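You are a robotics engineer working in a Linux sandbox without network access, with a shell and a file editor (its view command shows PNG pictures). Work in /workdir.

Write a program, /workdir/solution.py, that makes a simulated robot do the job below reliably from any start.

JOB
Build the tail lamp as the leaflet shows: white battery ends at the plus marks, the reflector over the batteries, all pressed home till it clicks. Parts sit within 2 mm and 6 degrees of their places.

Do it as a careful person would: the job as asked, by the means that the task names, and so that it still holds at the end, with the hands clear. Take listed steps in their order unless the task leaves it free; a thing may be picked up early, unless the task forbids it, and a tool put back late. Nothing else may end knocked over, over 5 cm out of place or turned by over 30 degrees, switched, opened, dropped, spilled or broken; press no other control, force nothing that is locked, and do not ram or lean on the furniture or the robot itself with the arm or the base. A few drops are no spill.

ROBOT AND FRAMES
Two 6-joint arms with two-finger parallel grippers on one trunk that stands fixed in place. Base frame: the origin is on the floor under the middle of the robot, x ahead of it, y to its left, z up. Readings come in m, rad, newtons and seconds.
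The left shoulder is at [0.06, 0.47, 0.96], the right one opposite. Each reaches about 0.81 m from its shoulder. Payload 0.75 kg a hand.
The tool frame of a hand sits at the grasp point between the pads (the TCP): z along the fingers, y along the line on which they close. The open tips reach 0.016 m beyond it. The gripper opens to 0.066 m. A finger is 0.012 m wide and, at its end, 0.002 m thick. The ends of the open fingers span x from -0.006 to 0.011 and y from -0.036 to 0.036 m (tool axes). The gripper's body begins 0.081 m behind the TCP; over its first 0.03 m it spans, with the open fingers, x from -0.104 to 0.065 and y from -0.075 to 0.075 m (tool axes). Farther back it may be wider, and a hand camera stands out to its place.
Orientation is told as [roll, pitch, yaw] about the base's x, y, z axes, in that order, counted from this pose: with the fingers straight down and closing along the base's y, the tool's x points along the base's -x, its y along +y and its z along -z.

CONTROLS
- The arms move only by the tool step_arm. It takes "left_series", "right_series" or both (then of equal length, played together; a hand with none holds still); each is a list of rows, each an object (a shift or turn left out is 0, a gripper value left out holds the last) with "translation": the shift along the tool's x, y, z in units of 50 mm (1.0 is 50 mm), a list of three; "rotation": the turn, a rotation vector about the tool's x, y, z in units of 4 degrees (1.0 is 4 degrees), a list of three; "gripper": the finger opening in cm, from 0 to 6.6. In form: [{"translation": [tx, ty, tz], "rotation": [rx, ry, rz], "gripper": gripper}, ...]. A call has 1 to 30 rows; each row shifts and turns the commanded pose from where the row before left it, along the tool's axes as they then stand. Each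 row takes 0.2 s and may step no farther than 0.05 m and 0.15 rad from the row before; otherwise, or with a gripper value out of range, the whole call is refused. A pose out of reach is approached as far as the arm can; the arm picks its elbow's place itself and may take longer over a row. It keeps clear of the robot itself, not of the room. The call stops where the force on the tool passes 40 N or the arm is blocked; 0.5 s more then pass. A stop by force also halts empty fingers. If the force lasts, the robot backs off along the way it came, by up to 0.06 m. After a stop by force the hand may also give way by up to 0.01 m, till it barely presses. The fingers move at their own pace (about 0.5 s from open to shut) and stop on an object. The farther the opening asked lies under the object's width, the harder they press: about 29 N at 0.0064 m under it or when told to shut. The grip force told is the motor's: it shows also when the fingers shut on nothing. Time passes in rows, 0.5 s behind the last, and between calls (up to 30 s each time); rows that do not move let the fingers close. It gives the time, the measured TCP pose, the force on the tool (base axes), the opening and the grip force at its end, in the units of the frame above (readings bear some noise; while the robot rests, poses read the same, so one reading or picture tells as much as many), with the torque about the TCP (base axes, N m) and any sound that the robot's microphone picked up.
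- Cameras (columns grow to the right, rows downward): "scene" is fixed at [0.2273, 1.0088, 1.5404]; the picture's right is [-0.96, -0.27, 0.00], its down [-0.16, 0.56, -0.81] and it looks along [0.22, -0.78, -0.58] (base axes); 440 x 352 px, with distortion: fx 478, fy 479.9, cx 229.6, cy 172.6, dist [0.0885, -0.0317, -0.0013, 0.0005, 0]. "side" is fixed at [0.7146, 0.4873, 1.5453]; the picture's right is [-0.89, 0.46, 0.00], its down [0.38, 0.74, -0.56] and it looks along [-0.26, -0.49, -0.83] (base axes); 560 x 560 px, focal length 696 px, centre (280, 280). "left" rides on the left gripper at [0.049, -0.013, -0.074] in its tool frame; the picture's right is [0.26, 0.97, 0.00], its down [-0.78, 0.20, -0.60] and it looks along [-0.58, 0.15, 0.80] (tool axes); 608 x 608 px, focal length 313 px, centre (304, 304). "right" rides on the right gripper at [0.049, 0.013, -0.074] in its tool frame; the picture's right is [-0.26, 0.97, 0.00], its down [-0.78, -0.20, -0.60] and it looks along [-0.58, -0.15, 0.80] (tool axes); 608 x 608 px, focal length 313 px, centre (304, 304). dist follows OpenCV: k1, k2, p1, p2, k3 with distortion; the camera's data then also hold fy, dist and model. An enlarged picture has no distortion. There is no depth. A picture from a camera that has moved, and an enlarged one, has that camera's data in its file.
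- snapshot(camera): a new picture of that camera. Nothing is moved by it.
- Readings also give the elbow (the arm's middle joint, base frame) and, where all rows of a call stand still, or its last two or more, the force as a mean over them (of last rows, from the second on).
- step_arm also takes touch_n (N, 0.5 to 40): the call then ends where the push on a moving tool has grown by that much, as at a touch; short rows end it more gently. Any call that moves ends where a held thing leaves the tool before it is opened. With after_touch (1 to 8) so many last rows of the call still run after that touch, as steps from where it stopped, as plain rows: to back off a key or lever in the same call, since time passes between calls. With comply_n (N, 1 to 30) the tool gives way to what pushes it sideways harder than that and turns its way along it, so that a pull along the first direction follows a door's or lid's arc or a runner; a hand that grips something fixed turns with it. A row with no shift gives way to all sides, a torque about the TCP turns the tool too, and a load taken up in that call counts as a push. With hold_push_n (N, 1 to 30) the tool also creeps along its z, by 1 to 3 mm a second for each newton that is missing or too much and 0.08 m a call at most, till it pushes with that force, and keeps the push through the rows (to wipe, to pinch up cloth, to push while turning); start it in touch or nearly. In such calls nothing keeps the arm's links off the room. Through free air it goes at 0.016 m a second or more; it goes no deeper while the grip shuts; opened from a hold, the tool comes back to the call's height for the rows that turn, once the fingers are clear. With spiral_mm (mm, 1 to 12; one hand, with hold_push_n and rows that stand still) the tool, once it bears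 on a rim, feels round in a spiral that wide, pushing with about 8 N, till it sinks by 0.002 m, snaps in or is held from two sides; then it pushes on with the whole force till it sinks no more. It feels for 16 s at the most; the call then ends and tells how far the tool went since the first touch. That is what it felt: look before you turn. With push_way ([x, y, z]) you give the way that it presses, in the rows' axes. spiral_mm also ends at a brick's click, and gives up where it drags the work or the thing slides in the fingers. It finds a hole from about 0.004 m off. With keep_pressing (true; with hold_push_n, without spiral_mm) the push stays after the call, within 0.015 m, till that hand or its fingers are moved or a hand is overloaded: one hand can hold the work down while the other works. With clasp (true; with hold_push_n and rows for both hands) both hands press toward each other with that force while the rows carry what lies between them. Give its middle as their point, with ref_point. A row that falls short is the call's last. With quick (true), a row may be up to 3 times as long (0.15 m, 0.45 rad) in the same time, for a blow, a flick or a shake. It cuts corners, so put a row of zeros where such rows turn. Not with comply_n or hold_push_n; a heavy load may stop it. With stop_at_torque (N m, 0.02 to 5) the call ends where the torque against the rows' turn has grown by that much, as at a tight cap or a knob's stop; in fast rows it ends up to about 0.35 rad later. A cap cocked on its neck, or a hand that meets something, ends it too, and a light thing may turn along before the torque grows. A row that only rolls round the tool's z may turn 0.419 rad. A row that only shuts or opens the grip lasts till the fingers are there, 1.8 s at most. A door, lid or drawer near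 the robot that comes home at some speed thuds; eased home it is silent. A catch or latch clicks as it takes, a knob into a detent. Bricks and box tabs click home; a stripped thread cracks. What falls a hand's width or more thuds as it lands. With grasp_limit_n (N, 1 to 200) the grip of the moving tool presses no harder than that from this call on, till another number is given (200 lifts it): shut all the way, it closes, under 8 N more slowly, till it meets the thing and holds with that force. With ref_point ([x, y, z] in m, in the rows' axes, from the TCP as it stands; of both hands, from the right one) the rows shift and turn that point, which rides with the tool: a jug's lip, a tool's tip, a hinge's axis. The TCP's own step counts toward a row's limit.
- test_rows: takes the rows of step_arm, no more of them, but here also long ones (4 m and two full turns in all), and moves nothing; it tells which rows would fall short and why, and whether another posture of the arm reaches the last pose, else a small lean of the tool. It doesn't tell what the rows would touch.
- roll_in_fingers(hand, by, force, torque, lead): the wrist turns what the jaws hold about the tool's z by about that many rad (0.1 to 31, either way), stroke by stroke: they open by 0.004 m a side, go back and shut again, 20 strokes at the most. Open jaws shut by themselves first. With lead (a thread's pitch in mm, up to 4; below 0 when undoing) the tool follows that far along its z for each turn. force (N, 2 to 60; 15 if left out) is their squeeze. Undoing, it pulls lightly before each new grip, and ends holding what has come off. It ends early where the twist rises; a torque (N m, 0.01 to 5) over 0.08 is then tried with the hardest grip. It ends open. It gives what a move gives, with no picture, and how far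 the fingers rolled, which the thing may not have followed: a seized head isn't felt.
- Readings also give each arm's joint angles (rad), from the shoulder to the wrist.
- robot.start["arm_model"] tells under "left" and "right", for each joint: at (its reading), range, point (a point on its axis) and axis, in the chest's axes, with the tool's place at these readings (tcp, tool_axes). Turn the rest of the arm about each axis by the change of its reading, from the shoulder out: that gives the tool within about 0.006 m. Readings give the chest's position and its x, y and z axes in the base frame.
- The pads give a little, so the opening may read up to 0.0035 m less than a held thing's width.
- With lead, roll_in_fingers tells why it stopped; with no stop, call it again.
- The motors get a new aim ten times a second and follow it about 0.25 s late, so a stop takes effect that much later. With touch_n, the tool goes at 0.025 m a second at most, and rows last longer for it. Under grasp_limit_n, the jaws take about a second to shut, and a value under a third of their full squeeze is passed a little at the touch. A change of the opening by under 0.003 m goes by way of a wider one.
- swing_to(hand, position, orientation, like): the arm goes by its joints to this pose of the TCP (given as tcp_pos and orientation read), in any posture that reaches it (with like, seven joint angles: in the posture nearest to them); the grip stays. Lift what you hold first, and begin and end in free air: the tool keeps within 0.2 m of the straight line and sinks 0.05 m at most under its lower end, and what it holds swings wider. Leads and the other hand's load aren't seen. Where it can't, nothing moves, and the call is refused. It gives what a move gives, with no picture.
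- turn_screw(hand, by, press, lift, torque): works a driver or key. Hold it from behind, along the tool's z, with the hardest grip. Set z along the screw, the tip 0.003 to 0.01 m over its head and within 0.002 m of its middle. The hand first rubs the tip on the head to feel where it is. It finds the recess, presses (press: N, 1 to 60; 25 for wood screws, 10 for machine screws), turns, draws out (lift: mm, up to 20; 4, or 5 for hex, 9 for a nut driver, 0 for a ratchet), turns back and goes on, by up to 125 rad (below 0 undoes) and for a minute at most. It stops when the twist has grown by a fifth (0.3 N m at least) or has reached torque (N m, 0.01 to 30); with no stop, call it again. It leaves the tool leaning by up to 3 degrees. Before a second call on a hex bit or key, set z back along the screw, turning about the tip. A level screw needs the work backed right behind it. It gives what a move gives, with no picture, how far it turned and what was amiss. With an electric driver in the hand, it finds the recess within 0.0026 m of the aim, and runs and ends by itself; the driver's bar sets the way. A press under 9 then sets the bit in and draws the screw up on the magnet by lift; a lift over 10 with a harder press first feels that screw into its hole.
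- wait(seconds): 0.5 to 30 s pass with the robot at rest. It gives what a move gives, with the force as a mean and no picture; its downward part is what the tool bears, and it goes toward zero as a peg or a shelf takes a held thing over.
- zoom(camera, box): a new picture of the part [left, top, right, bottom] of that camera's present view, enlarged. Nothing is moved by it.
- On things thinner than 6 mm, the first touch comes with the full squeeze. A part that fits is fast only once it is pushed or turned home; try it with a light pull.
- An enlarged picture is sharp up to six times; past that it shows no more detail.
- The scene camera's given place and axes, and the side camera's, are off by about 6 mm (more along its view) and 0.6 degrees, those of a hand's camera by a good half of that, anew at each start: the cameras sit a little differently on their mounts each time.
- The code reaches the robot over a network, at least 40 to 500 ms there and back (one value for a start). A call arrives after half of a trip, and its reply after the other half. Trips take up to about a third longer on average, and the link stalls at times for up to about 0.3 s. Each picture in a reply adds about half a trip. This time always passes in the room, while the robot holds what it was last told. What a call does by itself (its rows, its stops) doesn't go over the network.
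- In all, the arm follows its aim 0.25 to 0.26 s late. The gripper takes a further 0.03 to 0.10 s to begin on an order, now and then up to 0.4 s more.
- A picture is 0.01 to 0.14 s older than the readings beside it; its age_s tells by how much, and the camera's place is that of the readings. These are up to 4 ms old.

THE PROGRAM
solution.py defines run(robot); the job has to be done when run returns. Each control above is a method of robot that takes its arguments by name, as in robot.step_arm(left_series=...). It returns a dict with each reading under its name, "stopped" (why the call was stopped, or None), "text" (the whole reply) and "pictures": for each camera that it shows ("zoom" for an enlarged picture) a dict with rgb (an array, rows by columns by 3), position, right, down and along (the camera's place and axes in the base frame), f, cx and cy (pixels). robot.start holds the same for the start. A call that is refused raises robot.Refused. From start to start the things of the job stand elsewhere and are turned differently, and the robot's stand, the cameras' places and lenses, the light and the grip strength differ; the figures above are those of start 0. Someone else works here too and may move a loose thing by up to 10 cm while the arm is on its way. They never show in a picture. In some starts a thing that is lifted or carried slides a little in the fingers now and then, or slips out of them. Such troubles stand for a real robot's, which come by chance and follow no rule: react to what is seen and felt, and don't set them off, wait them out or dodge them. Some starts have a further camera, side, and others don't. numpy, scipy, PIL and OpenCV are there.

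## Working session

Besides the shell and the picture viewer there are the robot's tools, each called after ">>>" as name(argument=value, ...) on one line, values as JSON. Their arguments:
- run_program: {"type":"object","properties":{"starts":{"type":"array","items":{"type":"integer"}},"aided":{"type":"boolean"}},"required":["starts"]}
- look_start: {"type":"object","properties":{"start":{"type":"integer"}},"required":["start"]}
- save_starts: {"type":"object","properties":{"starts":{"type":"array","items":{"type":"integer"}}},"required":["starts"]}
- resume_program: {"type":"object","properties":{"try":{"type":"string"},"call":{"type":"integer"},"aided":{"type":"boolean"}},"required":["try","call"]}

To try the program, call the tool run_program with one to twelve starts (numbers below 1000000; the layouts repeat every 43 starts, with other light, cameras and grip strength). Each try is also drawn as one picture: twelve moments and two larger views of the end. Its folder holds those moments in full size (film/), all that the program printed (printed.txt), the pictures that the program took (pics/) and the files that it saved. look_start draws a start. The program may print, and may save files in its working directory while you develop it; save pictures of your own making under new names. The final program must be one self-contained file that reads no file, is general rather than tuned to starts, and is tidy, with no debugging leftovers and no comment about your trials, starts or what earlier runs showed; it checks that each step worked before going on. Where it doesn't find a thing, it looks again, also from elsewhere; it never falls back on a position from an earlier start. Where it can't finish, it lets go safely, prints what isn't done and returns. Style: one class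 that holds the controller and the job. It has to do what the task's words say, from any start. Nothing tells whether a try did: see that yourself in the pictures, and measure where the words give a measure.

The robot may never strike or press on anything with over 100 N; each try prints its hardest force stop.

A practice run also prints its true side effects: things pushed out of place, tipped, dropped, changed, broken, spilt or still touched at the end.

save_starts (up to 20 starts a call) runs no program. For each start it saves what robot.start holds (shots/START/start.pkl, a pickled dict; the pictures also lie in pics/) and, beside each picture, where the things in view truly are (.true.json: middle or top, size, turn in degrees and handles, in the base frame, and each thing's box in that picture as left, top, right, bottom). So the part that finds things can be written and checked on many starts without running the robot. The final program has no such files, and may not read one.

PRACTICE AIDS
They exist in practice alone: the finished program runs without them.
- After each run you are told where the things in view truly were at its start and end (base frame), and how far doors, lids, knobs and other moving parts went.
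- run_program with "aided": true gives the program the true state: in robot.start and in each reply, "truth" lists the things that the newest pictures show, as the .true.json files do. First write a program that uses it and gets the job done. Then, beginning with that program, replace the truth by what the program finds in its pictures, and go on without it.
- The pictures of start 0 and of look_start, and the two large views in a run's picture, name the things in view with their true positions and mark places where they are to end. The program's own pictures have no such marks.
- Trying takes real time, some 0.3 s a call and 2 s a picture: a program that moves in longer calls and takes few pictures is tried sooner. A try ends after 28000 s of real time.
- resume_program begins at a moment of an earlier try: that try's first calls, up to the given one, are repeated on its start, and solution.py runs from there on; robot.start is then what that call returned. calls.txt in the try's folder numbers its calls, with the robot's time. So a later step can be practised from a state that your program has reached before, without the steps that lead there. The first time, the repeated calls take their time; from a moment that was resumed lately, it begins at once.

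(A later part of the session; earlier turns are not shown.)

View /workdir/v/a.png

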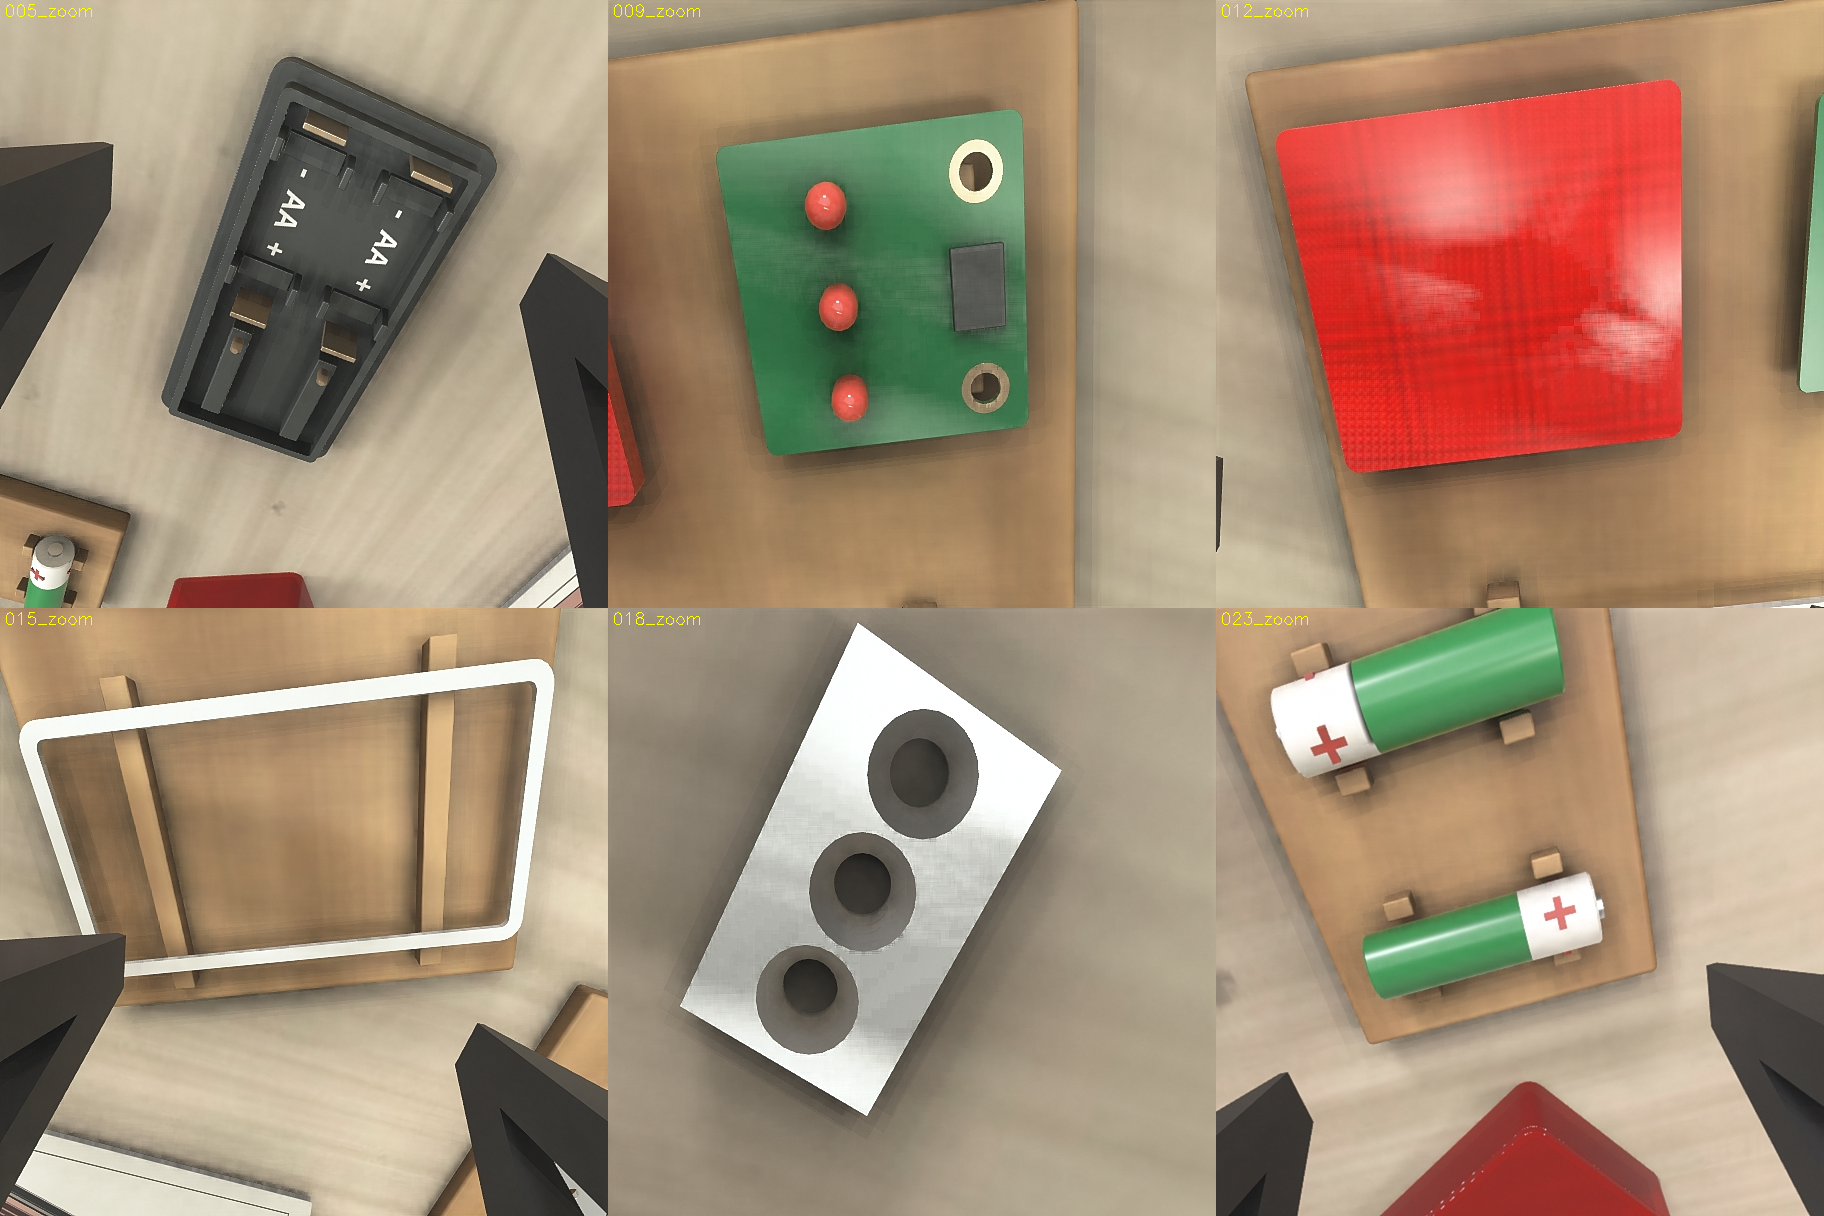

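View /workdir/v/b.png

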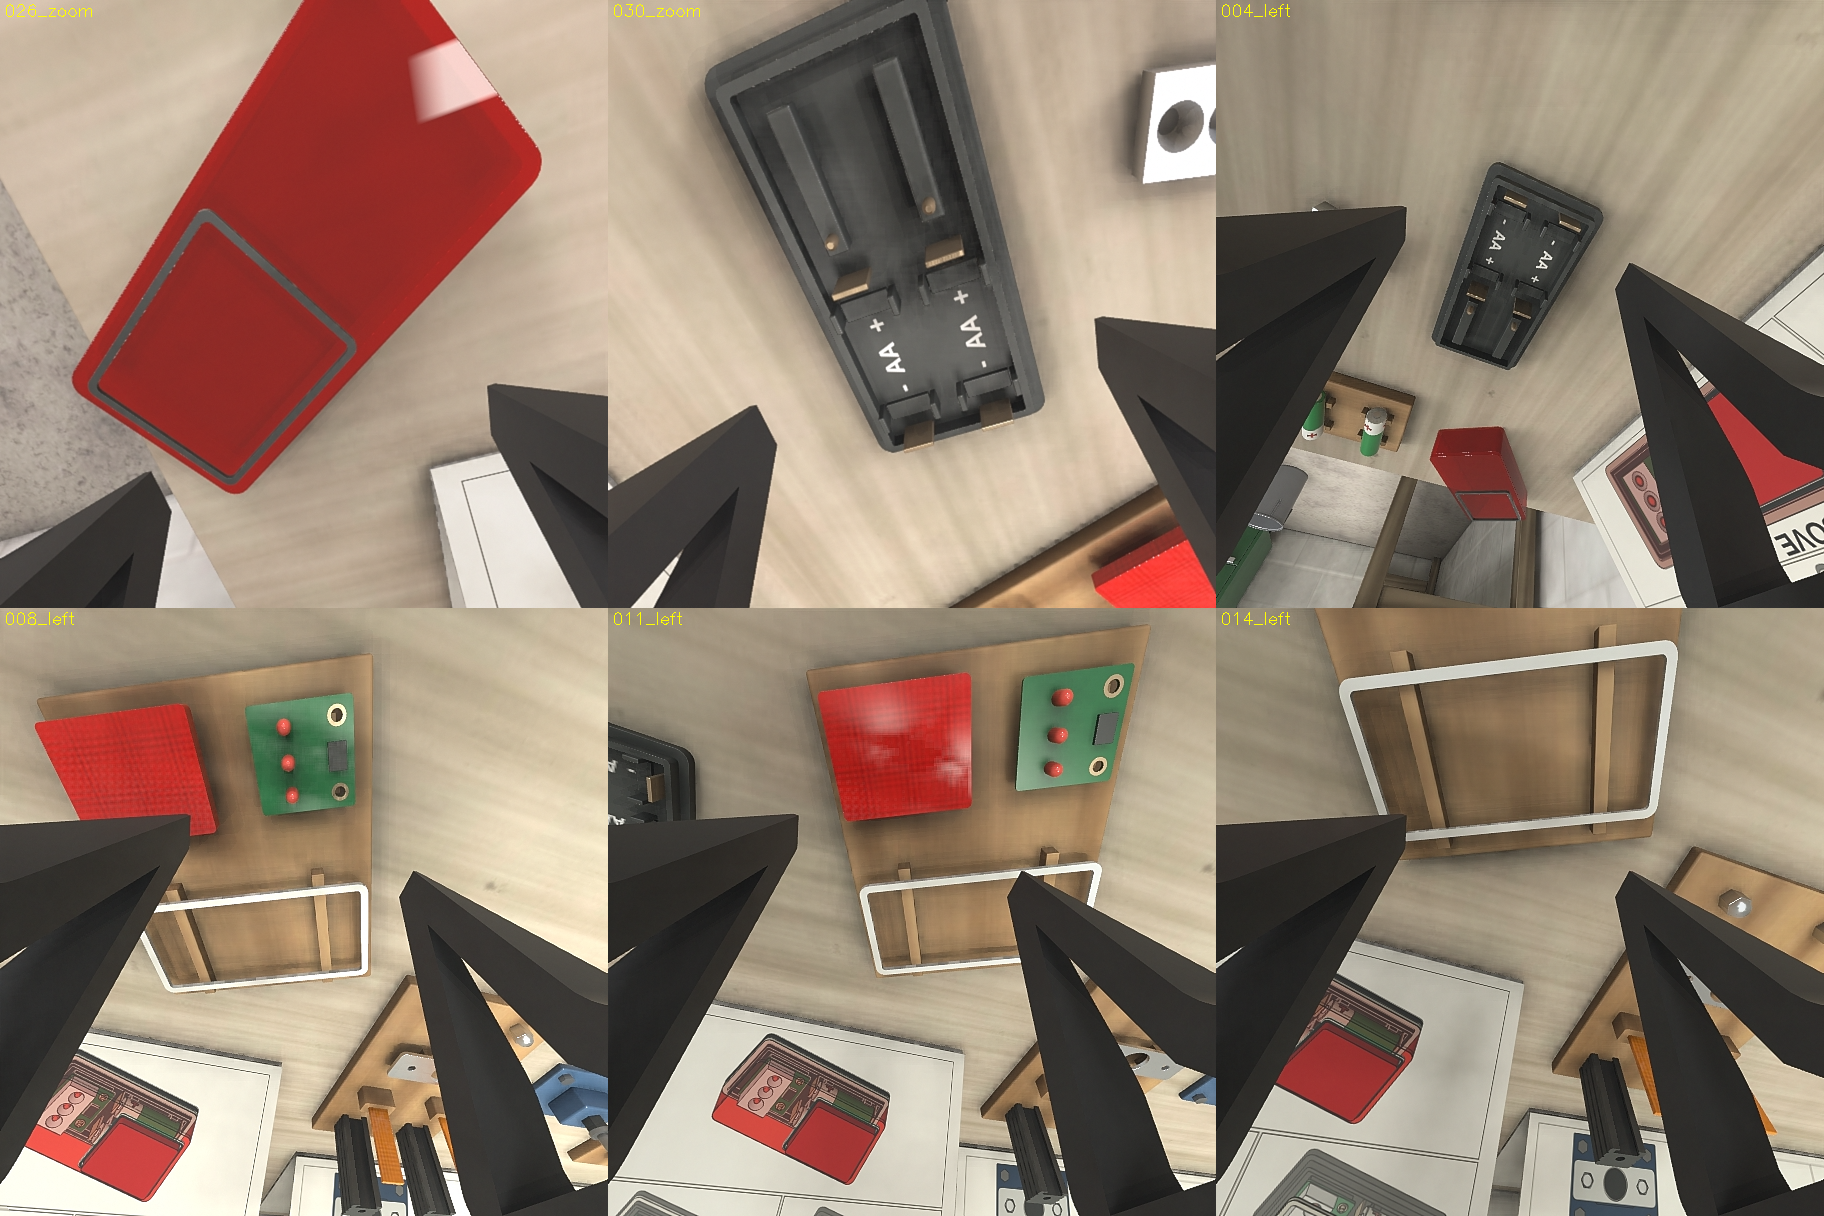

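```bash
cd /workdir; cat > solution.py <<'E'
import numpy as np, cv2, pickle
from scipy.spatial.transform import Rotation as Rot
R0=np.diag([-1.,1,-1])
def Rof(o): return Rot.from_euler('xyz',o).as_matrix()@R0
def oof(R): return Rot.from_matrix(R@R0).as_euler('xyz')
def run(robot):
    s=robot.start
    log=[]
    h='left'
    robot.swing_to(hand='right',position=[0.25,-0.35,1.05],orientation=[0,0,0])
    P=np.array([0.36,0.09,0.84]); R=Rof([0,0,0])
    r=robot.swing_to(hand=h,position=list(P),orientation=[0,0,0])
    def rec(tag,r):
        log.append((tag,P.copy(),R.copy(),{k:v for k,v in r.items() if k not in('pictures','truth','text')}))
        print(tag,np.round((P-[0.36,0.09,0.84])*1e3,1),np.round((np.array(r[h+'_tcp_pos'])-[0.36,0.09,0.84])*1e3,1),r[h+'_orientation'],r[h+'_joint angles'],r[h+'_force'])
    rec('sw',r)
    for i in range(3):
        r=robot.wait(seconds=1); rec('wait',r)
    for ax in range(3):
        for d in [2]*6+[-2]*12+[2]*6:
            v=np.zeros(3); v[ax]=d*1e-3
            r=robot.step_arm(left_series=[{'translation':list(R.T@v/0.05)}]); P=P+v; rec(f'ax{ax}',r)
    for ax in range(3):
        for d in [1]*4+[-1]*8+[1]*4:
            v=np.zeros(3); v[ax]=np.radians(d*0.7)
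            r=robot.step_arm(left_series=[{'rotation':list(R.T@v/np.radians(4))}]); R=Rot.from_rotvec(v).as_matrix()@R; rec(f'rot{ax}',r)
    pickle.dump((s['arm_model'],log),open('log.pkl','wb'))
E
```

```text
(no output)
```

>>> run_program(starts=[16])

```text
start 16: the program ran to its end; ended at 127 s after 125 calls; force stops 0; side effects: none; picture: runs/005_start16/film.png
truly, at the start (base frame, m): lamp base middle [0.326, 0.064, 0.749], turned 109.0 degrees; mirror block middle [0.469, 0.212, 0.745], turned -13.0 degrees; white seal middle [0.367, 0.263, 0.759], turned -62.0 degrees; green battery middle [0.322, -0.076, 0.757], turned -77.0 degrees; green battery middle [0.366, -0.066, 0.757], turned 103.0 degrees; circuit board middle [0.277, 0.253, 0.763], turned -62.0 degrees; red lens middle [0.502, -0.019, 0.753], turned -41.0 degrees; red reflector middle [0.307, 0.197, 0.761], turned -62.0 degrees; ribbed board middle [0.344, -0.071, 0.748], turned -77.0 degrees; dome nut middle [0.526, 0.433, 0.756], turned -90.0 degrees; ribbed board middle [0.335, 0.246, 0.749], turned -62.0 degrees; amber reflector middle [0.63, 0.433, 0.78], turned 0.0 degrees; pedal end plate middle [0.576, 0.465, 0.759], turned -90.0 degrees; dome nut middle [0.526, 0.497, 0.756], turned -90.0 degrees; peg board middle [0.608, 0.465, 0.752], turned -90.0 degrees; amber reflector middle [0.63, 0.497, 0.78], turned 0.0 degrees
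truly, at the end (base frame, m): lamp base middle [0.326, 0.064, 0.749], turned 109.0 degrees; mirror block middle [0.469, 0.212, 0.745], turned -13.0 degrees; white seal middle [0.367, 0.263, 0.759], turned -62.0 degrees; green battery middle [0.322, -0.076, 0.757], turned -77.0 degrees; green battery middle [0.366, -0.066, 0.757], turned 103.0 degrees; circuit board middle [0.277, 0.253, 0.763], turned -62.0 degrees; red lens middle [0.502, -0.019, 0.753], turned -41.0 degrees; red reflector middle [0.307, 0.197, 0.761], turned -62.0 degrees; ribbed board middle [0.335, 0.246, 0.749], turned -62.0 degrees; ribbed board middle [0.344, -0.071, 0.748], turned -77.0 degrees; leaflet middle [0.699, 0.092, 0.873], turned -87.0 degrees; dome nut middle [0.526, 0.433, 0.756], turned -90.0 degrees; pedal end plate middle [0.576, 0.465, 0.759], turned -90.0 degrees; amber reflector middle [0.63, 0.433, 0.78], turned 0.0 degrees; dome nut middle [0.526, 0.497, 0.756], turned -90.0 degrees
 -0.037, 1.058, 0.934] [7.6, -8.2, -2.9]
rot1 [0. 0. 0.] [ -2.7   7.1 -16.4] [0.033, -0.016, 0.003] [0.911, 0.607, 0.0, 1.485, -0.037, 1.068, 0.932] [0.5, 0.3, -3.0]
rot1 [0. 0. 0.] [ -4.5   6.5 -15.3] [0.033, -0.003, 0.002] [0.911, 0.607, 0.0, 1.48, -0.026, 1.079, 0.925] [-0.8, 1.3, -0.9]
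rot1 [0. 0. 0.] [ -6.1   5.3 -13.3] [0.03, 0.006, 0.004] [0.911, 0.607, 0.0, 1.473, -0.014, 1.089, 0.92] [-4.9, 4.1, -1.9]
rot1 [0. 0. 0.] [ -7.1   4.1 -12.1] [0.024, 0.016, 0.0] [0.909, 0.607, 0.0, 1.468, -0.002, 1.098, 0.909] [-5.0, 4.9, -0.7]
rot2 [0. 0. 0.] [ -7.    4.  -11.1] [0.026, 0.018, 0.0] [0.909, 0.607, 0.0, 1.466, -0.002, 1.101, 0.909] [-5.9, 6.0, -1.1]
rot2 [0. 0. 0.] [ -6.9   3.9 -10.7] [0.028, 0.017, 0.016] [0.909, 0.607, 0.0, 1.463, -0.002, 1.105, 0.923] [-5.4, 6.9, -0.3]
rot2 [0. 0. 0.] [ -6.1   3.2 -10.6] [0.024, 0.014, 0.024] [0.909, 0.607, 0.0, 1.463, -0.002, 1.101, 0.934] [-2.0, 3.4, 0.6]
rot2 [0. 0. 0.] [ -6.    3.1 -10.1] [0.025, 0.015, 0.038] [0.909, 0.607, 0.0, 1.461, -0.002, 1.103, 0.946] [-2.8, 3.5, 0.0]
rot2 [0. 0. 0.] [ -5.8   3.1 -10. ] [0.025, 0.015, 0.038] [0.909, 0.607, 0.0, 1.461, -0.002, 1.103, 0.948] [-3.1, 2.3, 0.5]
rot2 [0. 0. 0.] [ -5.7   3.1 -10. ] [0.025, 0.016, 0.028] [0.909, 0.607, 0.0, 1.459, -0.002, 1.103, 0.935] [-3.6, 3.2, 0.8]
rot2 [0. 0. 0.] [ -5.6   3.  -10. ] [0.023, 0.016, 0.012] [0.909, 0.607, 0.0, 1.459, -0.002, 1.103, 0.92] [-2.9, 3.7, 1.0]
rot2 [0. 0. 0.] [-5.5  3.  -9.9] [0.023, 0.015, 0.002] [0.909, 0.607, 0.0, 1.459, -0.002, 1.103, 0.909] [-3.1, 3.7, 0.7]
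rot2 [0. 0. 0.] [ -5.3   2.5 -10. ] [0.021, 0.014, -0.01] [0.908, 0.607, 0.0, 1.459, -0.002, 1.101, 0.897] [-0.1, 0.4, 0.5]
rot2 [0. 0. 0.] [ -5.    2.2 -10. ] [0.019, 0.014, -0.023] [0.908, 0.607, 0.0, 1.459, -0.002, 1.1, 0.885] [-0.5, 0.3, 1.1]
rot2 [0. 0. 0.] [-5.8  2.9 -9.9] [0.023, 0.019, -0.033] [0.908, 0.607, 0.0, 1.459, 0.002, 1.107, 0.873] [-5.2, 5.8, -0.4]
rot2 [0. 0. 0.] [-5.6  2.9 -9.9] [0.023, 0.019, -0.047] [0.908, 0.607, 0.0, 1.459, 0.002, 1.107, 0.859] [-2.5, 3.3, 0.9]
rot2 [0. 0. 0.] [-5.5  2.9 -9.9] [0.023, 0.019, -0.047] [0.908, 0.607, 0.0, 1.457, 0.002, 1.107, 0.859] [-3.2, 1.7, -0.4]
rot2 [0. 0. 0.] [-5.3  2.9 -9.8] [0.023, 0.019, -0.036] [0.908, 0.607, 0.0, 1.457, 0.002, 1.107, 0.869] [-3.9, 3.0, -0.1]
rot2 [0. 0. 0.] [-5.3  2.9 -9.8] [0.021, 0.017, -0.025] [0.908, 0.607, 0.0, 1.457, 0.002, 1.105, 0.881] [-2.0, 1.8, 1.5]
rot2 [0. 0. 0.] [-4.2  1.8 -9.8] [0.016, 0.014, -0.012] [0.906, 0.607, 0.0, 1.457, 0.002, 1.098, 0.894] [0.9, 0.7, 0.7]
```

```bash
cd /workdir; cat runs/005*/printed.txt; ls runs/005*
```

```text
sw [0. 0. 0.] [-3.8  3.4 -5.5] [0.017, 0.014, -0.009] [0.904, 0.599, 0.0, 1.459, 0.0, 1.107, 0.894] [-2.5, 4.2, 2.3]
wait [0. 0. 0.] [-3.7  3.8 -7.4] [0.019, 0.014, -0.007] [0.904, 0.602, 0.0, 1.459, 0.0, 1.105, 0.895] [-3.3, 5.4, 2.6]
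wait [0. 0. 0.] [-3.6  3.6 -7.5] [0.019, 0.014, -0.007] [0.904, 0.602, 0.0, 1.457, 0.0, 1.105, 0.895] [-3.9, 4.8, 1.1]
wait [0. 0. 0.] [-3.5  3.5 -7.5] [0.019, 0.014, -0.007] [0.904, 0.604, 0.0, 1.457, 0.0, 1.105, 0.895] [-3.5, 4.6, 1.7]
ax0 [2. 0. 0.] [-3.9  3.6 -8. ] [0.021, 0.016, -0.007] [0.904, 0.604, 0.0, 1.456, 0.0, 1.107, 0.895] [-5.5, 7.5, 0.2]
ax0 [4. 0. 0.] [-2.7  3.  -8.6] [0.021, 0.016, -0.007] [0.904, 0.611, 0.0, 1.449, 0.0, 1.11, 0.895] [-6.7, 7.7, 0.4]
ax0 [6. 0. 0.] [-0.7  3.  -8.5] [0.021, 0.016, -0.003] [0.901, 0.614, 0.0, 1.442, 0.0, 1.114, 0.895] [-7.0, 7.5, 0.9]
ax0 [8. 0. 0.] [ 1.3  2.9 -8.1] [0.021, 0.016, -0.003] [0.897, 0.616, 0.0, 1.435, 0.0, 1.117, 0.892] [-6.9, 7.8, 0.2]
ax0 [10.  0.  0.] [ 4.2  3.5 -8.1] [0.021, 0.016, -0.003] [0.892, 0.62, 0.0, 1.429, 0.0, 1.119, 0.887] [-6.6, 7.3, 0.5]
ax0 [12.  0.  0.] [ 6.3  3.2 -8.6] [0.019, 0.016, -0.003] [0.888, 0.625, 0.0, 1.421, 0.0, 1.121, 0.885] [-7.6, 7.3, 1.7]
ax0 [10.  0.  0.] [ 6.5  3.1 -8.6] [0.019, 0.016, -0.003] [0.888, 0.625, 0.0, 1.421, 0.0, 1.121, 0.885] [-3.2, 4.9, 0.5]
ax0 [8. 0. 0.] [ 6.7  2.8 -8.6] [0.019, 0.014, -0.003] [0.888, 0.625, 0.0, 1.421, 0.0, 1.121, 0.885] [2.3, -2.3, 0.7]
ax0 [6. 0. 0.] [ 6.2  3.5 -9.7] [0.019, 0.014, -0.003] [0.888, 0.625, 0.0, 1.424, 0.0, 1.117, 0.885] [5.8, -4.5, -0.4]
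ax0 [4. 0. 0.] [  4.9   5.3 -12. ] [0.023, 0.018, -0.002] [0.888, 0.625, 0.0, 1.435, 0.0, 1.112, 0.887] [6.0, -5.6, -1.0]
ax0 [2. 0. 0.] [  2.6   5.2 -13.5] [0.024, 0.019, -0.002] [0.892, 0.625, 0.0, 1.44, 0.0, 1.11, 0.89] [5.5, -6.0, -1.7]
ax0 [0. 0. 0.] [ -0.1   5.7 -15.6] [0.03, 0.023, 0.0] [0.895, 0.625, 0.0, 1.449, 0.0, 1.105, 0.894] [7.2, -8.2, -3.0]
ax0 [-2.  0.  0.] [ -2.    5.7 -16.7] [0.03, 0.023, 0.0] [0.899, 0.625, 0.0, 1.454, 0.0, 1.101, 0.897] [6.7, -8.1, -2.2]
ax0 [-4.  0.  0.] [ -5.2   5.6 -16.4] [0.031, 0.023, 0.0] [0.904, 0.618, 0.0, 1.463, 0.0, 1.1, 0.902] [7.4, -9.0, -2.4]
ax0 [-6.  0.  0.] [ -7.2   5.8 -17.1] [0.031, 0.023, 0.0] [0.908, 0.616, 0.0, 1.47, 0.0, 1.094, 0.906] [6.6, -8.4, -3.8]
ax0 [-8.  0.  0.] [ -9.    5.6 -16.7] [0.031, 0.023, 0.0] [0.911, 0.613, 0.0, 1.477, 0.0, 1.093, 0.909] [7.2, -8.6, -3.1]
ax0 [-10.   0.   0.] [-10.9   5.5 -16.9] [0.03, 0.023, -0.002] [0.913, 0.609, 0.0, 1.482, 0.0, 1.087, 0.911] [7.3, -8.1, -3.1]
ax0 [-12.   0.   0.] [-12.2   5.4 -16.4] [0.029, 0.021, -0.002] [0.916, 0.606, 0.0, 1.487, 0.0, 1.086, 0.915] [7.1, -7.8, -2.5]
ax0 [-10.   0.   0.] [-12.3   5.5 -16.4] [0.029, 0.021, -0.002] [0.916, 0.606, 0.0, 1.489, 0.0, 1.086, 0.915] [5.3, -6.4, -2.6]
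ax0 [-8.  0.  0.] [-12.6   5.8 -16.3] [0.031, 0.023, -0.002] [0.916, 0.604, 0.0, 1.489, 0.0, 1.087, 0.915] [-0.1, 0.7, -2.8]
ax0 [-6.  0.  0.] [-12.6   5.9 -15.5] [0.031, 0.023, -0.002] [0.916, 0.604, 0.0, 1.487, 0.0, 1.091, 0.915] [-3.1, 2.6, -1.6]
ax0 [-4.  0.  0.] [-12.1   4.9 -14.6] [0.03, 0.023, -0.003] [0.916, 0.604, 0.0, 1.484, 0.0, 1.093, 0.913] [-3.5, 5.0, -1.9]
ax0 [-2.  0.  0.] [ -9.8   4.  -11.8] [0.028, 0.021, -0.004] [0.915, 0.604, 0.0, 1.473, 0.0, 1.1, 0.909] [-4.9, 5.6, 0.2]
ax0 [0. 0. 0.] [-6.5  2.3 -8.7] [0.023, 0.016, -0.004] [0.911, 0.604, 0.0, 1.461, 0.0, 1.105, 0.906] [-6.2, 6.4, 0.5]
ax1 [0. 2. 0.] [-5.1  2.9 -8.7] [0.021, 0.014, -0.003] [0.908, 0.604, 0.0, 1.459, 0.0, 1.103, 0.904] [0.6, -1.5, 0.6]
ax1 [0. 4. 0.] [ -3.8   4.9 -10. ] [0.021, 0.016, -0.003] [0.902, 0.604, 0.0, 1.464, 0.0, 1.1, 0.899] [4.0, -5.4, 0.7]
ax1 [0. 6. 0.] [ -4.4   6.8 -12.1] [0.023, 0.017, -0.004] [0.901, 0.604, 0.0, 1.473, 0.0, 1.094, 0.897] [4.3, -7.1, -1.4]
ax1 [0. 8. 0.] [ -4.6   9.2 -14.1] [0.026, 0.019, -0.004] [0.899, 0.604, 0.0, 1.482, 0.0, 1.089, 0.894] [4.5, -7.5, -2.5]
ax1 [ 0. 10.  0.] [ -5.1  12.  -15.3] [0.03, 0.022, -0.003] [0.895, 0.602, 0.0, 1.491, 0.0, 1.087, 0.892] [6.0, -9.1, -3.1]
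ax1 [ 0. 12.  0.] [ -4.7  14.1 -15.4] [0.03, 0.022, -0.003] [0.892, 0.599, 0.0, 1.497, 0.0, 1.084, 0.888] [6.1, -9.5, -2.9]
ax1 [ 0. 10.  0.] [ -4.8  14.4 -15.3] [0.03, 0.022, -0.003] [0.892, 0.599, 0.0, 1.497, 0.0, 1.086, 0.888] [1.8, -3.2, -3.4]
ax1 [0. 8. 0.] [ -4.8  14.4 -15.2] [0.03, 0.022, -0.003] [0.892, 0.597, 0.0, 1.497, 0.0, 1.086, 0.888] [-1.4, 2.1, -3.1]
ax1 [0. 6. 0.] [ -3.8  12.9 -13.5] [0.028, 0.021, -0.003] [0.892, 0.597, 0.0, 1.491, 0.0, 1.089, 0.888] [-2.8, 5.4, -1.2]
ax1 [0. 4. 0.] [ -2.3  11.  -10.8] [0.025, 0.017, -0.002] [0.892, 0.597, 0.0, 1.482, 0.0, 1.093, 0.89] [-3.9, 6.7, 0.0]
ax1 [0. 2. 0.] [-1.2  8.8 -8.5] [0.021, 0.016, 0.0] [0.894, 0.597, 0.0, 1.471, 0.0, 1.1, 0.892] [-5.1, 7.5, 0.4]
ax1 [0. 0. 0.] [-1.6  6.4 -7.7] [0.019, 0.014, 0.0] [0.897, 0.6, 0.0, 1.464, 0.0, 1.101, 0.895] [-5.9, 7.5, 0.4]
ax1 [ 0. -2.  0.] [-1.2  5.1 -8.7] [0.019, 0.014, 0.0] [0.899, 0.606, 0.0, 1.457, 0.0, 1.103, 0.899] [-7.2, 7.8, 0.8]
ax1 [ 0. -4.  0.] [-2.5  3.  -8.2] [0.019, 0.014, 0.0] [0.902, 0.607, 0.0, 1.452, 0.0, 1.107, 0.902] [-6.3, 9.0, 0.3]
ax1 [ 0. -6.  0.] [-1.6  1.3 -8.6] [0.019, 0.014, 0.0] [0.904, 0.614, 0.0, 1.442, 0.0, 1.11, 0.902] [-5.0, 8.6, 1.3]
ax1 [ 0. -8.  0.] [-1.9 -0.9 -9.3] [0.019, 0.014, 0.0] [0.908, 0.62, 0.0, 1.433, 0.0, 1.112, 0.906] [-5.8, 8.8, 0.6]
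ax1 [  0. -10.   0.] [-1.4 -3.  -9.1] [0.018, 0.014, 0.0] [0.909, 0.625, 0.0, 1.424, 0.0, 1.117, 0.908] [-5.1, 8.8, 1.4]
ax1 [  0. -12.   0.] [-1.7 -6.1 -9.4] [0.019, 0.014, 0.0] [0.913, 0.632, 0.0, 1.41, 0.0, 1.122, 0.911] [-5.1, 9.0, 0.2]
ax1 [  0. -10.   0.] [-1.3 -6.7 -9.3] [0.018, 0.012, 0.0] [0.913, 0.634, 0.0, 1.408, 0.0, 1.121, 0.911] [1.5, -2.5, 1.9]
ax1 [ 0. -8.  0.] [ -2.1  -5.8 -11. ] [0.017, 0.014, 0.0] [0.913, 0.634, 0.0, 1.415, 0.0, 1.117, 0.911] [4.1, -4.7, 0.5]
ax1 [ 0. -6.  0.] [ -3.7  -3.5 -13.7] [0.023, 0.017, 0.0] [0.913, 0.634, 0.0, 1.426, 0.0, 1.112, 0.911] [5.1, -7.2, -2.0]
ax1 [ 0. -4.  0.] [ -5.2  -1.5 -16.2] [0.028, 0.021, -0.002] [0.913, 0.634, 0.0, 1.436, 0.0, 1.108, 0.911] [5.9, -8.9, -2.0]
ax1 [ 0. -2.  0.] [ -6.    0.  -16.8] [0.03, 0.023, -0.002] [0.913, 0.632, 0.0, 1.442, 0.0, 1.105, 0.908] [6.7, -9.2, -1.6]
ax1 [0. 0. 0.] [ -5.3   1.9 -16.4] [0.028, 0.021, -0.001] [0.909, 0.625, 0.0, 1.45, 0.0, 1.101, 0.906] [5.7, -9.7, -2.8]
ax2 [0. 0. 2.] [ -5.5   2.3 -14.8] [0.028, 0.021, -0.001] [0.909, 0.621, 0.0, 1.452, 0.0, 1.105, 0.906] [4.1, -7.0, -3.2]
ax2 [0. 0. 4.] [ -6.    3.4 -14. ] [0.031, 0.024, -0.002] [0.908, 0.62, 0.0, 1.452, 0.0, 1.11, 0.904] [2.4, -4.2, -3.5]
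ax2 [0. 0. 6.] [ -6.4   3.6 -13.2] [0.033, 0.026, -0.002] [0.908, 0.618, 0.0, 1.452, 0.0, 1.115, 0.904] [2.9, -3.7, -2.9]
ax2 [0. 0. 8.] [ -6.5   3.9 -11.4] [0.033, 0.026, -0.002] [0.908, 0.614, 0.0, 1.45, 0.0, 1.119, 0.904] [1.5, -3.2, -4.4]
ax2 [ 0.  0. 10.] [-7.2  4.6 -9.5] [0.037, 0.028, -0.002] [0.908, 0.611, 0.0, 1.45, 0.0, 1.126, 0.904] [0.7, -1.2, -3.8]
ax2 [ 0.  0. 12.] [-6.9  4.8 -7.4] [0.035, 0.028, -0.001] [0.908, 0.607, 0.0, 1.45, 0.0, 1.129, 0.904] [1.1, -2.3, -3.6]
ax2 [ 0.  0. 10.] [-6.6  4.4 -7.2] [0.033, 0.026, -0.002] [0.908, 0.607, 0.0, 1.45, 0.0, 1.127, 0.904] [1.6, -2.1, -3.1]
ax2 [0. 0. 8.] [-5.6  3.4 -7. ] [0.028, 0.023, -0.002] [0.908, 0.606, 0.0, 1.45, 0.0, 1.122, 0.904] [0.7, -1.6, -1.0]
ax2 [0. 0. 6.] [-4.9  2.5 -7.1] [0.025, 0.019, -0.002] [0.908, 0.606, 0.0, 1.45, 0.0, 1.117, 0.904] [2.0, -2.1, -1.2]
ax2 [0. 0. 4.] [-4.2  1.7 -7.2] [0.021, 0.016, -0.002] [0.908, 0.606, 0.0, 1.45, 0.0, 1.112, 0.904] [2.1, -3.4, -0.2]
ax2 [0. 0. 2.] [-3.6  1.3 -7.1] [0.016, 0.012, -0.002] [0.908, 0.606, 0.0, 1.45, 0.0, 1.107, 0.904] [2.2, -4.0, 1.3]
ax2 [0. 0. 0.] [-3.3  1.  -7.2] [0.014, 0.012, -0.002] [0.908, 0.606, 0.0, 1.45, 0.0, 1.103, 0.904] [2.6, -3.2, 1.2]
ax2 [ 0.  0. -2.] [-2.8  0.4 -7.9] [0.011, 0.009, -0.002] [0.906, 0.606, 0.0, 1.454, 0.0, 1.096, 0.904] [2.1, -2.3, 2.4]
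ax2 [ 0.  0. -4.] [-2.7  0.3 -8.6] [0.009, 0.007, -0.002] [0.906, 0.607, 0.0, 1.454, 0.0, 1.091, 0.904] [-0.1, -1.5, 2.7]
ax2 [ 0.  0. -6.] [-2.5  0.3 -9.9] [0.007, 0.005, -0.002] [0.906, 0.609, 0.0, 1.457, 0.0, 1.086, 0.904] [0.5, -1.5, 3.6]
ax2 [ 0.  0. -8.] [ -2.7   0.2 -12.1] [0.007, 0.005, -0.002] [0.906, 0.613, 0.0, 1.459, 0.0, 1.082, 0.904] [1.7, -1.8, 3.0]
ax2 [  0.   0. -10.] [ -2.6   0.4 -14.3] [0.009, 0.007, -0.001] [0.906, 0.614, 0.0, 1.461, 0.0, 1.075, 0.904] [0.9, -2.0, 3.3]
ax2 [  0.   0. -12.] [ -2.9   0.6 -17.3] [0.011, 0.007, -0.001] [0.906, 0.621, 0.0, 1.461, 0.0, 1.072, 0.904] [-1.3, 0.3, 2.9]
ax2 [  0.   0. -10.] [ -3.1   0.9 -17.5] [0.011, 0.009, -0.001] [0.906, 0.621, 0.0, 1.463, 0.0, 1.073, 0.904] [0.9, -0.7, 0.8]
ax2 [ 0.  0. -8.] [ -3.3   1.8 -17.6] [0.014, 0.01, 0.0] [0.906, 0.621, 0.0, 1.463, 0.0, 1.077, 0.904] [1.5, -1.4, 0.3]
ax2 [ 0.  0. -6.] [ -4.1   2.5 -17.6] [0.017, 0.014, 0.0] [0.906, 0.621, 0.0, 1.463, 0.0, 1.082, 0.904] [0.7, -2.6, -0.4]
ax2 [ 0.  0. -4.] [ -4.4   3.  -17.6] [0.021, 0.016, 0.0] [0.906, 0.621, 0.0, 1.463, 0.0, 1.084, 0.904] [-0.4, -0.9, -0.5]
ax2 [ 0.  0. -2.] [ -4.8   3.6 -17.3] [0.023, 0.017, 0.0] [0.906, 0.621, 0.0, 1.463, 0.002, 1.087, 0.904] [1.3, -3.4, -2.3]
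ax2 [0. 0. 0.] [ -5.3   4.2 -17.2] [0.027, 0.021, 0.0] [0.906, 0.621, 0.0, 1.463, 0.002, 1.093, 0.904] [2.1, -2.1, -2.2]
rot0 [0. 0. 0.] [ -5.7   6.4 -16.1] [0.04, 0.025, -0.004] [0.906, 0.62, 0.0, 1.459, -0.005, 1.108, 0.904] [-2.9, 3.3, -1.7]
rot0 [0. 0. 0.] [ -4.4   6.5 -12.9] [0.047, 0.022, -0.002] [0.906, 0.62, 0.0, 1.447, -0.012, 1.126, 0.908] [-3.8, 5.0, 0.0]
rot0 [0. 0. 0.] [ -2.4   6.6 -10. ] [0.054, 0.017, 0.0] [0.906, 0.62, 0.0, 1.436, -0.019, 1.138, 0.913] [-4.4, 5.9, 0.3]
rot0 [0. 0. 0.] [-1.6  6.7 -8.3] [0.061, 0.018, 0.002] [0.906, 0.623, 0.0, 1.426, -0.024, 1.152, 0.918] [-6.0, 7.6, 1.1]
rot0 [0. 0. 0.] [-0.9  5.3 -8.3] [0.056, 0.014, 0.002] [0.906, 0.623, 0.0, 1.426, -0.024, 1.147, 0.918] [0.3, 1.6, 1.5]
rot0 [0. 0. 0.] [-1.3  3.1 -8.5] [0.044, 0.014, 0.005] [0.908, 0.623, 0.0, 1.426, -0.017, 1.138, 0.918] [2.8, -4.4, 0.4]
rot0 [0. 0. 0.] [ -3.    2.6 -12.1] [0.035, 0.02, 0.0] [0.908, 0.623, 0.0, 1.44, -0.007, 1.119, 0.909] [4.8, -6.2, -0.6]
rot0 [0. 0. 0.] [ -4.9   3.  -15.8] [0.028, 0.022, 0.0] [0.906, 0.623, 0.0, 1.454, 0.0, 1.101, 0.904] [6.5, -9.8, -3.0]
rot0 [0. 0. 0.] [ -4.8   2.  -16.4] [0.017, 0.018, -0.004] [0.906, 0.621, 0.0, 1.459, 0.003, 1.087, 0.901] [6.3, -9.2, -2.4]
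rot0 [0. 0. 0.] [ -4.6   1.9 -16.4] [0.011, 0.021, -0.003] [0.902, 0.618, 0.0, 1.463, 0.012, 1.082, 0.892] [6.3, -8.8, -2.8]
rot0 [0. 0. 0.] [ -5.2   2.7 -16.7] [-0.003, 0.021, -0.003] [0.901, 0.609, 0.0, 1.482, 0.023, 1.061, 0.887] [6.6, -8.9, -3.2]
rot0 [0. 0. 0.] [ -4.8   2.9 -16. ] [-0.017, 0.019, -0.002] [0.897, 0.602, 0.0, 1.492, 0.03, 1.047, 0.88] [6.4, -9.4, -3.3]
rot0 [0. 0. 0.] [ -6.    4.1 -15.8] [-0.011, 0.024, -0.003] [0.895, 0.6, 0.0, 1.492, 0.03, 1.054, 0.878] [0.7, -0.7, -2.2]
rot0 [0. 0. 0.] [ -5.7   5.6 -13.9] [0.0, 0.026, -0.005] [0.895, 0.6, 0.0, 1.485, 0.024, 1.072, 0.878] [-2.2, 2.8, -2.2]
rot0 [0. 0. 0.] [ -4.2   6.6 -11.4] [0.01, 0.023, -0.002] [0.895, 0.6, 0.0, 1.477, 0.014, 1.086, 0.887] [-4.3, 5.6, 0.6]
rot0 [0. 0. 0.] [ -2.7   7.1 -10.2] [0.016, 0.018, 0.0] [0.895, 0.6, 0.0, 1.473, 0.005, 1.093, 0.892] [-5.1, 7.1, 0.1]
rot1 [0. 0. 0.] [-3.   6.3 -8.6] [0.019, 0.023, 0.002] [0.895, 0.604, 0.0, 1.463, 0.007, 1.107, 0.892] [-6.0, 6.7, 0.7]
rot1 [0. 0. 0.] [-4.4  4.7 -8.4] [0.016, 0.035, 0.002] [0.895, 0.606, 0.0, 1.456, 0.019, 1.115, 0.888] [-7.2, 7.8, 0.5]
rot1 [0. 0. 0.] [-6.2  3.3 -8.6] [0.019, 0.054, 0.0] [0.895, 0.616, 0.0, 1.44, 0.033, 1.136, 0.88] [-6.5, 7.6, 1.0]
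rot1 [0. 0. 0.] [-6.1  4.1 -9. ] [0.023, 0.059, -0.002] [0.894, 0.62, 0.0, 1.436, 0.035, 1.141, 0.874] [-6.2, 6.8, 0.7]
rot1 [0. 0. 0.] [-5.4  3.1 -8.6] [0.021, 0.058, -0.002] [0.894, 0.62, 0.0, 1.431, 0.035, 1.143, 0.874] [-4.1, 3.4, 1.1]
rot1 [0. 0. 0.] [-2.6  2.5 -8.6] [0.015, 0.045, -0.005] [0.894, 0.62, 0.0, 1.431, 0.028, 1.133, 0.874] [1.9, -2.4, 0.5]
rot1 [0. 0. 0.] [ -1.1   4.  -11.5] [0.017, 0.031, -0.002] [0.894, 0.62, 0.0, 1.443, 0.016, 1.114, 0.883] [2.6, -4.6, -0.6]
rot1 [0. 0. 0.] [ -0.2   4.3 -13. ] [0.021, 0.023, 0.0] [0.895, 0.62, 0.0, 1.447, 0.005, 1.105, 0.892] [6.0, -6.1, -1.7]
rot1 [0. 0. 0.] [ -0.7   5.5 -15.3] [0.024, 0.016, 0.003] [0.897, 0.62, 0.0, 1.456, -0.003, 1.096, 0.901] [6.8, -6.0, -2.5]
rot1 [0. 0. 0.] [ -1.1   5.5 -16.6] [0.028, 0.0, 0.004] [0.904, 0.616, 0.0, 1.468, -0.017, 1.08, 0.915] [8.3, -9.8, -3.0]
rot1 [0. 0. 0.] [ -1.1   6.4 -16. ] [0.025, -0.01, 0.002] [0.906, 0.609, 0.0, 1.48, -0.024, 1.066, 0.918] [7.5, -7.6, -2.1]
rot1 [0. 0. 0.] [ -1.3   5.4 -16.5] [0.025, -0.023, 0.005] [0.911, 0.607, 0.0, 1.484, -0.037, 1.058, 0.934] [7.6, -8.2, -2.9]
rot1 [0. 0. 0.] [ -2.7   7.1 -16.4] [0.033, -0.016, 0.003] [0.911, 0.607, 0.0, 1.485, -0.037, 1.068, 0.932] [0.5, 0.3, -3.0]
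rot1 [0. 0. 0.] [ -4.5   6.5 -15.3] [0.033, -0.003, 0.002] [0.911, 0.607, 0.0, 1.48, -0.026, 1.079, 0.925] [-0.8, 1.3, -0.9]
rot1 [0. 0. 0.] [ -6.1   5.3 -13.3] [0.03, 0.006, 0.004] [0.911, 0.607, 0.0, 1.473, -0.014, 1.089, 0.92] [-4.9, 4.1, -1.9]
rot1 [0. 0. 0.] [ -7.1   4.1 -12.1] [0.024, 0.016, 0.0] [0.909, 0.607, 0.0, 1.468, -0.002, 1.098, 0.909] [-5.0, 4.9, -0.7]
rot2 [0. 0. 0.] [ -7.    4.  -11.1] [0.026, 0.018, 0.0] [0.909, 0.607, 0.0, 1.466, -0.002, 1.101, 0.909] [-5.9, 6.0, -1.1]
rot2 [0. 0. 0.] [ -6.9   3.9 -10.7] [0.028, 0.017, 0.016] [0.909, 0.607, 0.0, 1.463, -0.002, 1.105, 0.923] [-5.4, 6.9, -0.3]
rot2 [0. 0. 0.] [ -6.1   3.2 -10.6] [0.024, 0.014, 0.024] [0.909, 0.607, 0.0, 1.463, -0.002, 1.101, 0.934] [-2.0, 3.4, 0.6]
rot2 [0. 0. 0.] [ -6.    3.1 -10.1] [0.025, 0.015, 0.038] [0.909, 0.607, 0.0, 1.461, -0.002, 1.103, 0.946] [-2.8, 3.5, 0.0]
rot2 [0. 0. 0.] [ -5.8   3.1 -10. ] [0.025, 0.015, 0.038] [0.909, 0.607, 0.0, 1.461, -0.002, 1.103, 0.948] [-3.1, 2.3, 0.5]
rot2 [0. 0. 0.] [ -5.7   3.1 -10. ] [0.025, 0.016, 0.028] [0.909, 0.607, 0.0, 1.459, -0.002, 1.103, 0.935] [-3.6, 3.2, 0.8]
rot2 [0. 0. 0.] [ -5.6   3.  -10. ] [0.023, 0.016, 0.012] [0.909, 0.607, 0.0, 1.459, -0.002, 1.103, 0.92] [-2.9, 3.7, 1.0]
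rot2 [0. 0. 0.] [-5.5  3.  -9.9] [0.023, 0.015, 0.002] [0.909, 0.607, 0.0, 1.459, -0.002, 1.103, 0.909] [-3.1, 3.7, 0.7]
rot2 [0. 0. 0.] [ -5.3   2.5 -10. ] [0.021, 0.014, -0.01] [0.908, 0.607, 0.0, 1.459, -0.002, 1.101, 0.897] [-0.1, 0.4, 0.5]
rot2 [0. 0. 0.] [ -5.    2.2 -10. ] [0.019, 0.014, -0.023] [0.908, 0.607, 0.0, 1.459, -0.002, 1.1, 0.885] [-0.5, 0.3, 1.1]
rot2 [0. 0. 0.] [-5.8  2.9 -9.9] [0.023, 0.019, -0.033] [0.908, 0.607, 0.0, 1.459, 0.002, 1.107, 0.873] [-5.2, 5.8, -0.4]
rot2 [0. 0. 0.] [-5.6  2.9 -9.9] [0.023, 0.019, -0.047] [0.908, 0.607, 0.0, 1.459, 0.002, 1.107, 0.859] [-2.5, 3.3, 0.9]
rot2 [0. 0. 0.] [-5.5  2.9 -9.9] [0.023, 0.019, -0.047] [0.908, 0.607, 0.0, 1.457, 0.002, 1.107, 0.859] [-3.2, 1.7, -0.4]
rot2 [0. 0. 0.] [-5.3  2.9 -9.8] [0.023, 0.019, -0.036] [0.908, 0.607, 0.0, 1.457, 0.002, 1.107, 0.869] [-3.9, 3.0, -0.1]
rot2 [0. 0. 0.] [-5.3  2.9 -9.8] [0.021, 0.017, -0.025] [0.908, 0.607, 0.0, 1.457, 0.002, 1.105, 0.881] [-2.0, 1.8, 1.5]
rot2 [0. 0. 0.] [-4.2  1.8 -9.8] [0.016, 0.014, -0.012] [0.906, 0.607, 0.0, 1.457, 0.002, 1.098, 0.894] [0.9, 0.7, 0.7]
calls.txt
film
film.png
log.pkl
pics
printed.txt
solution.py
```

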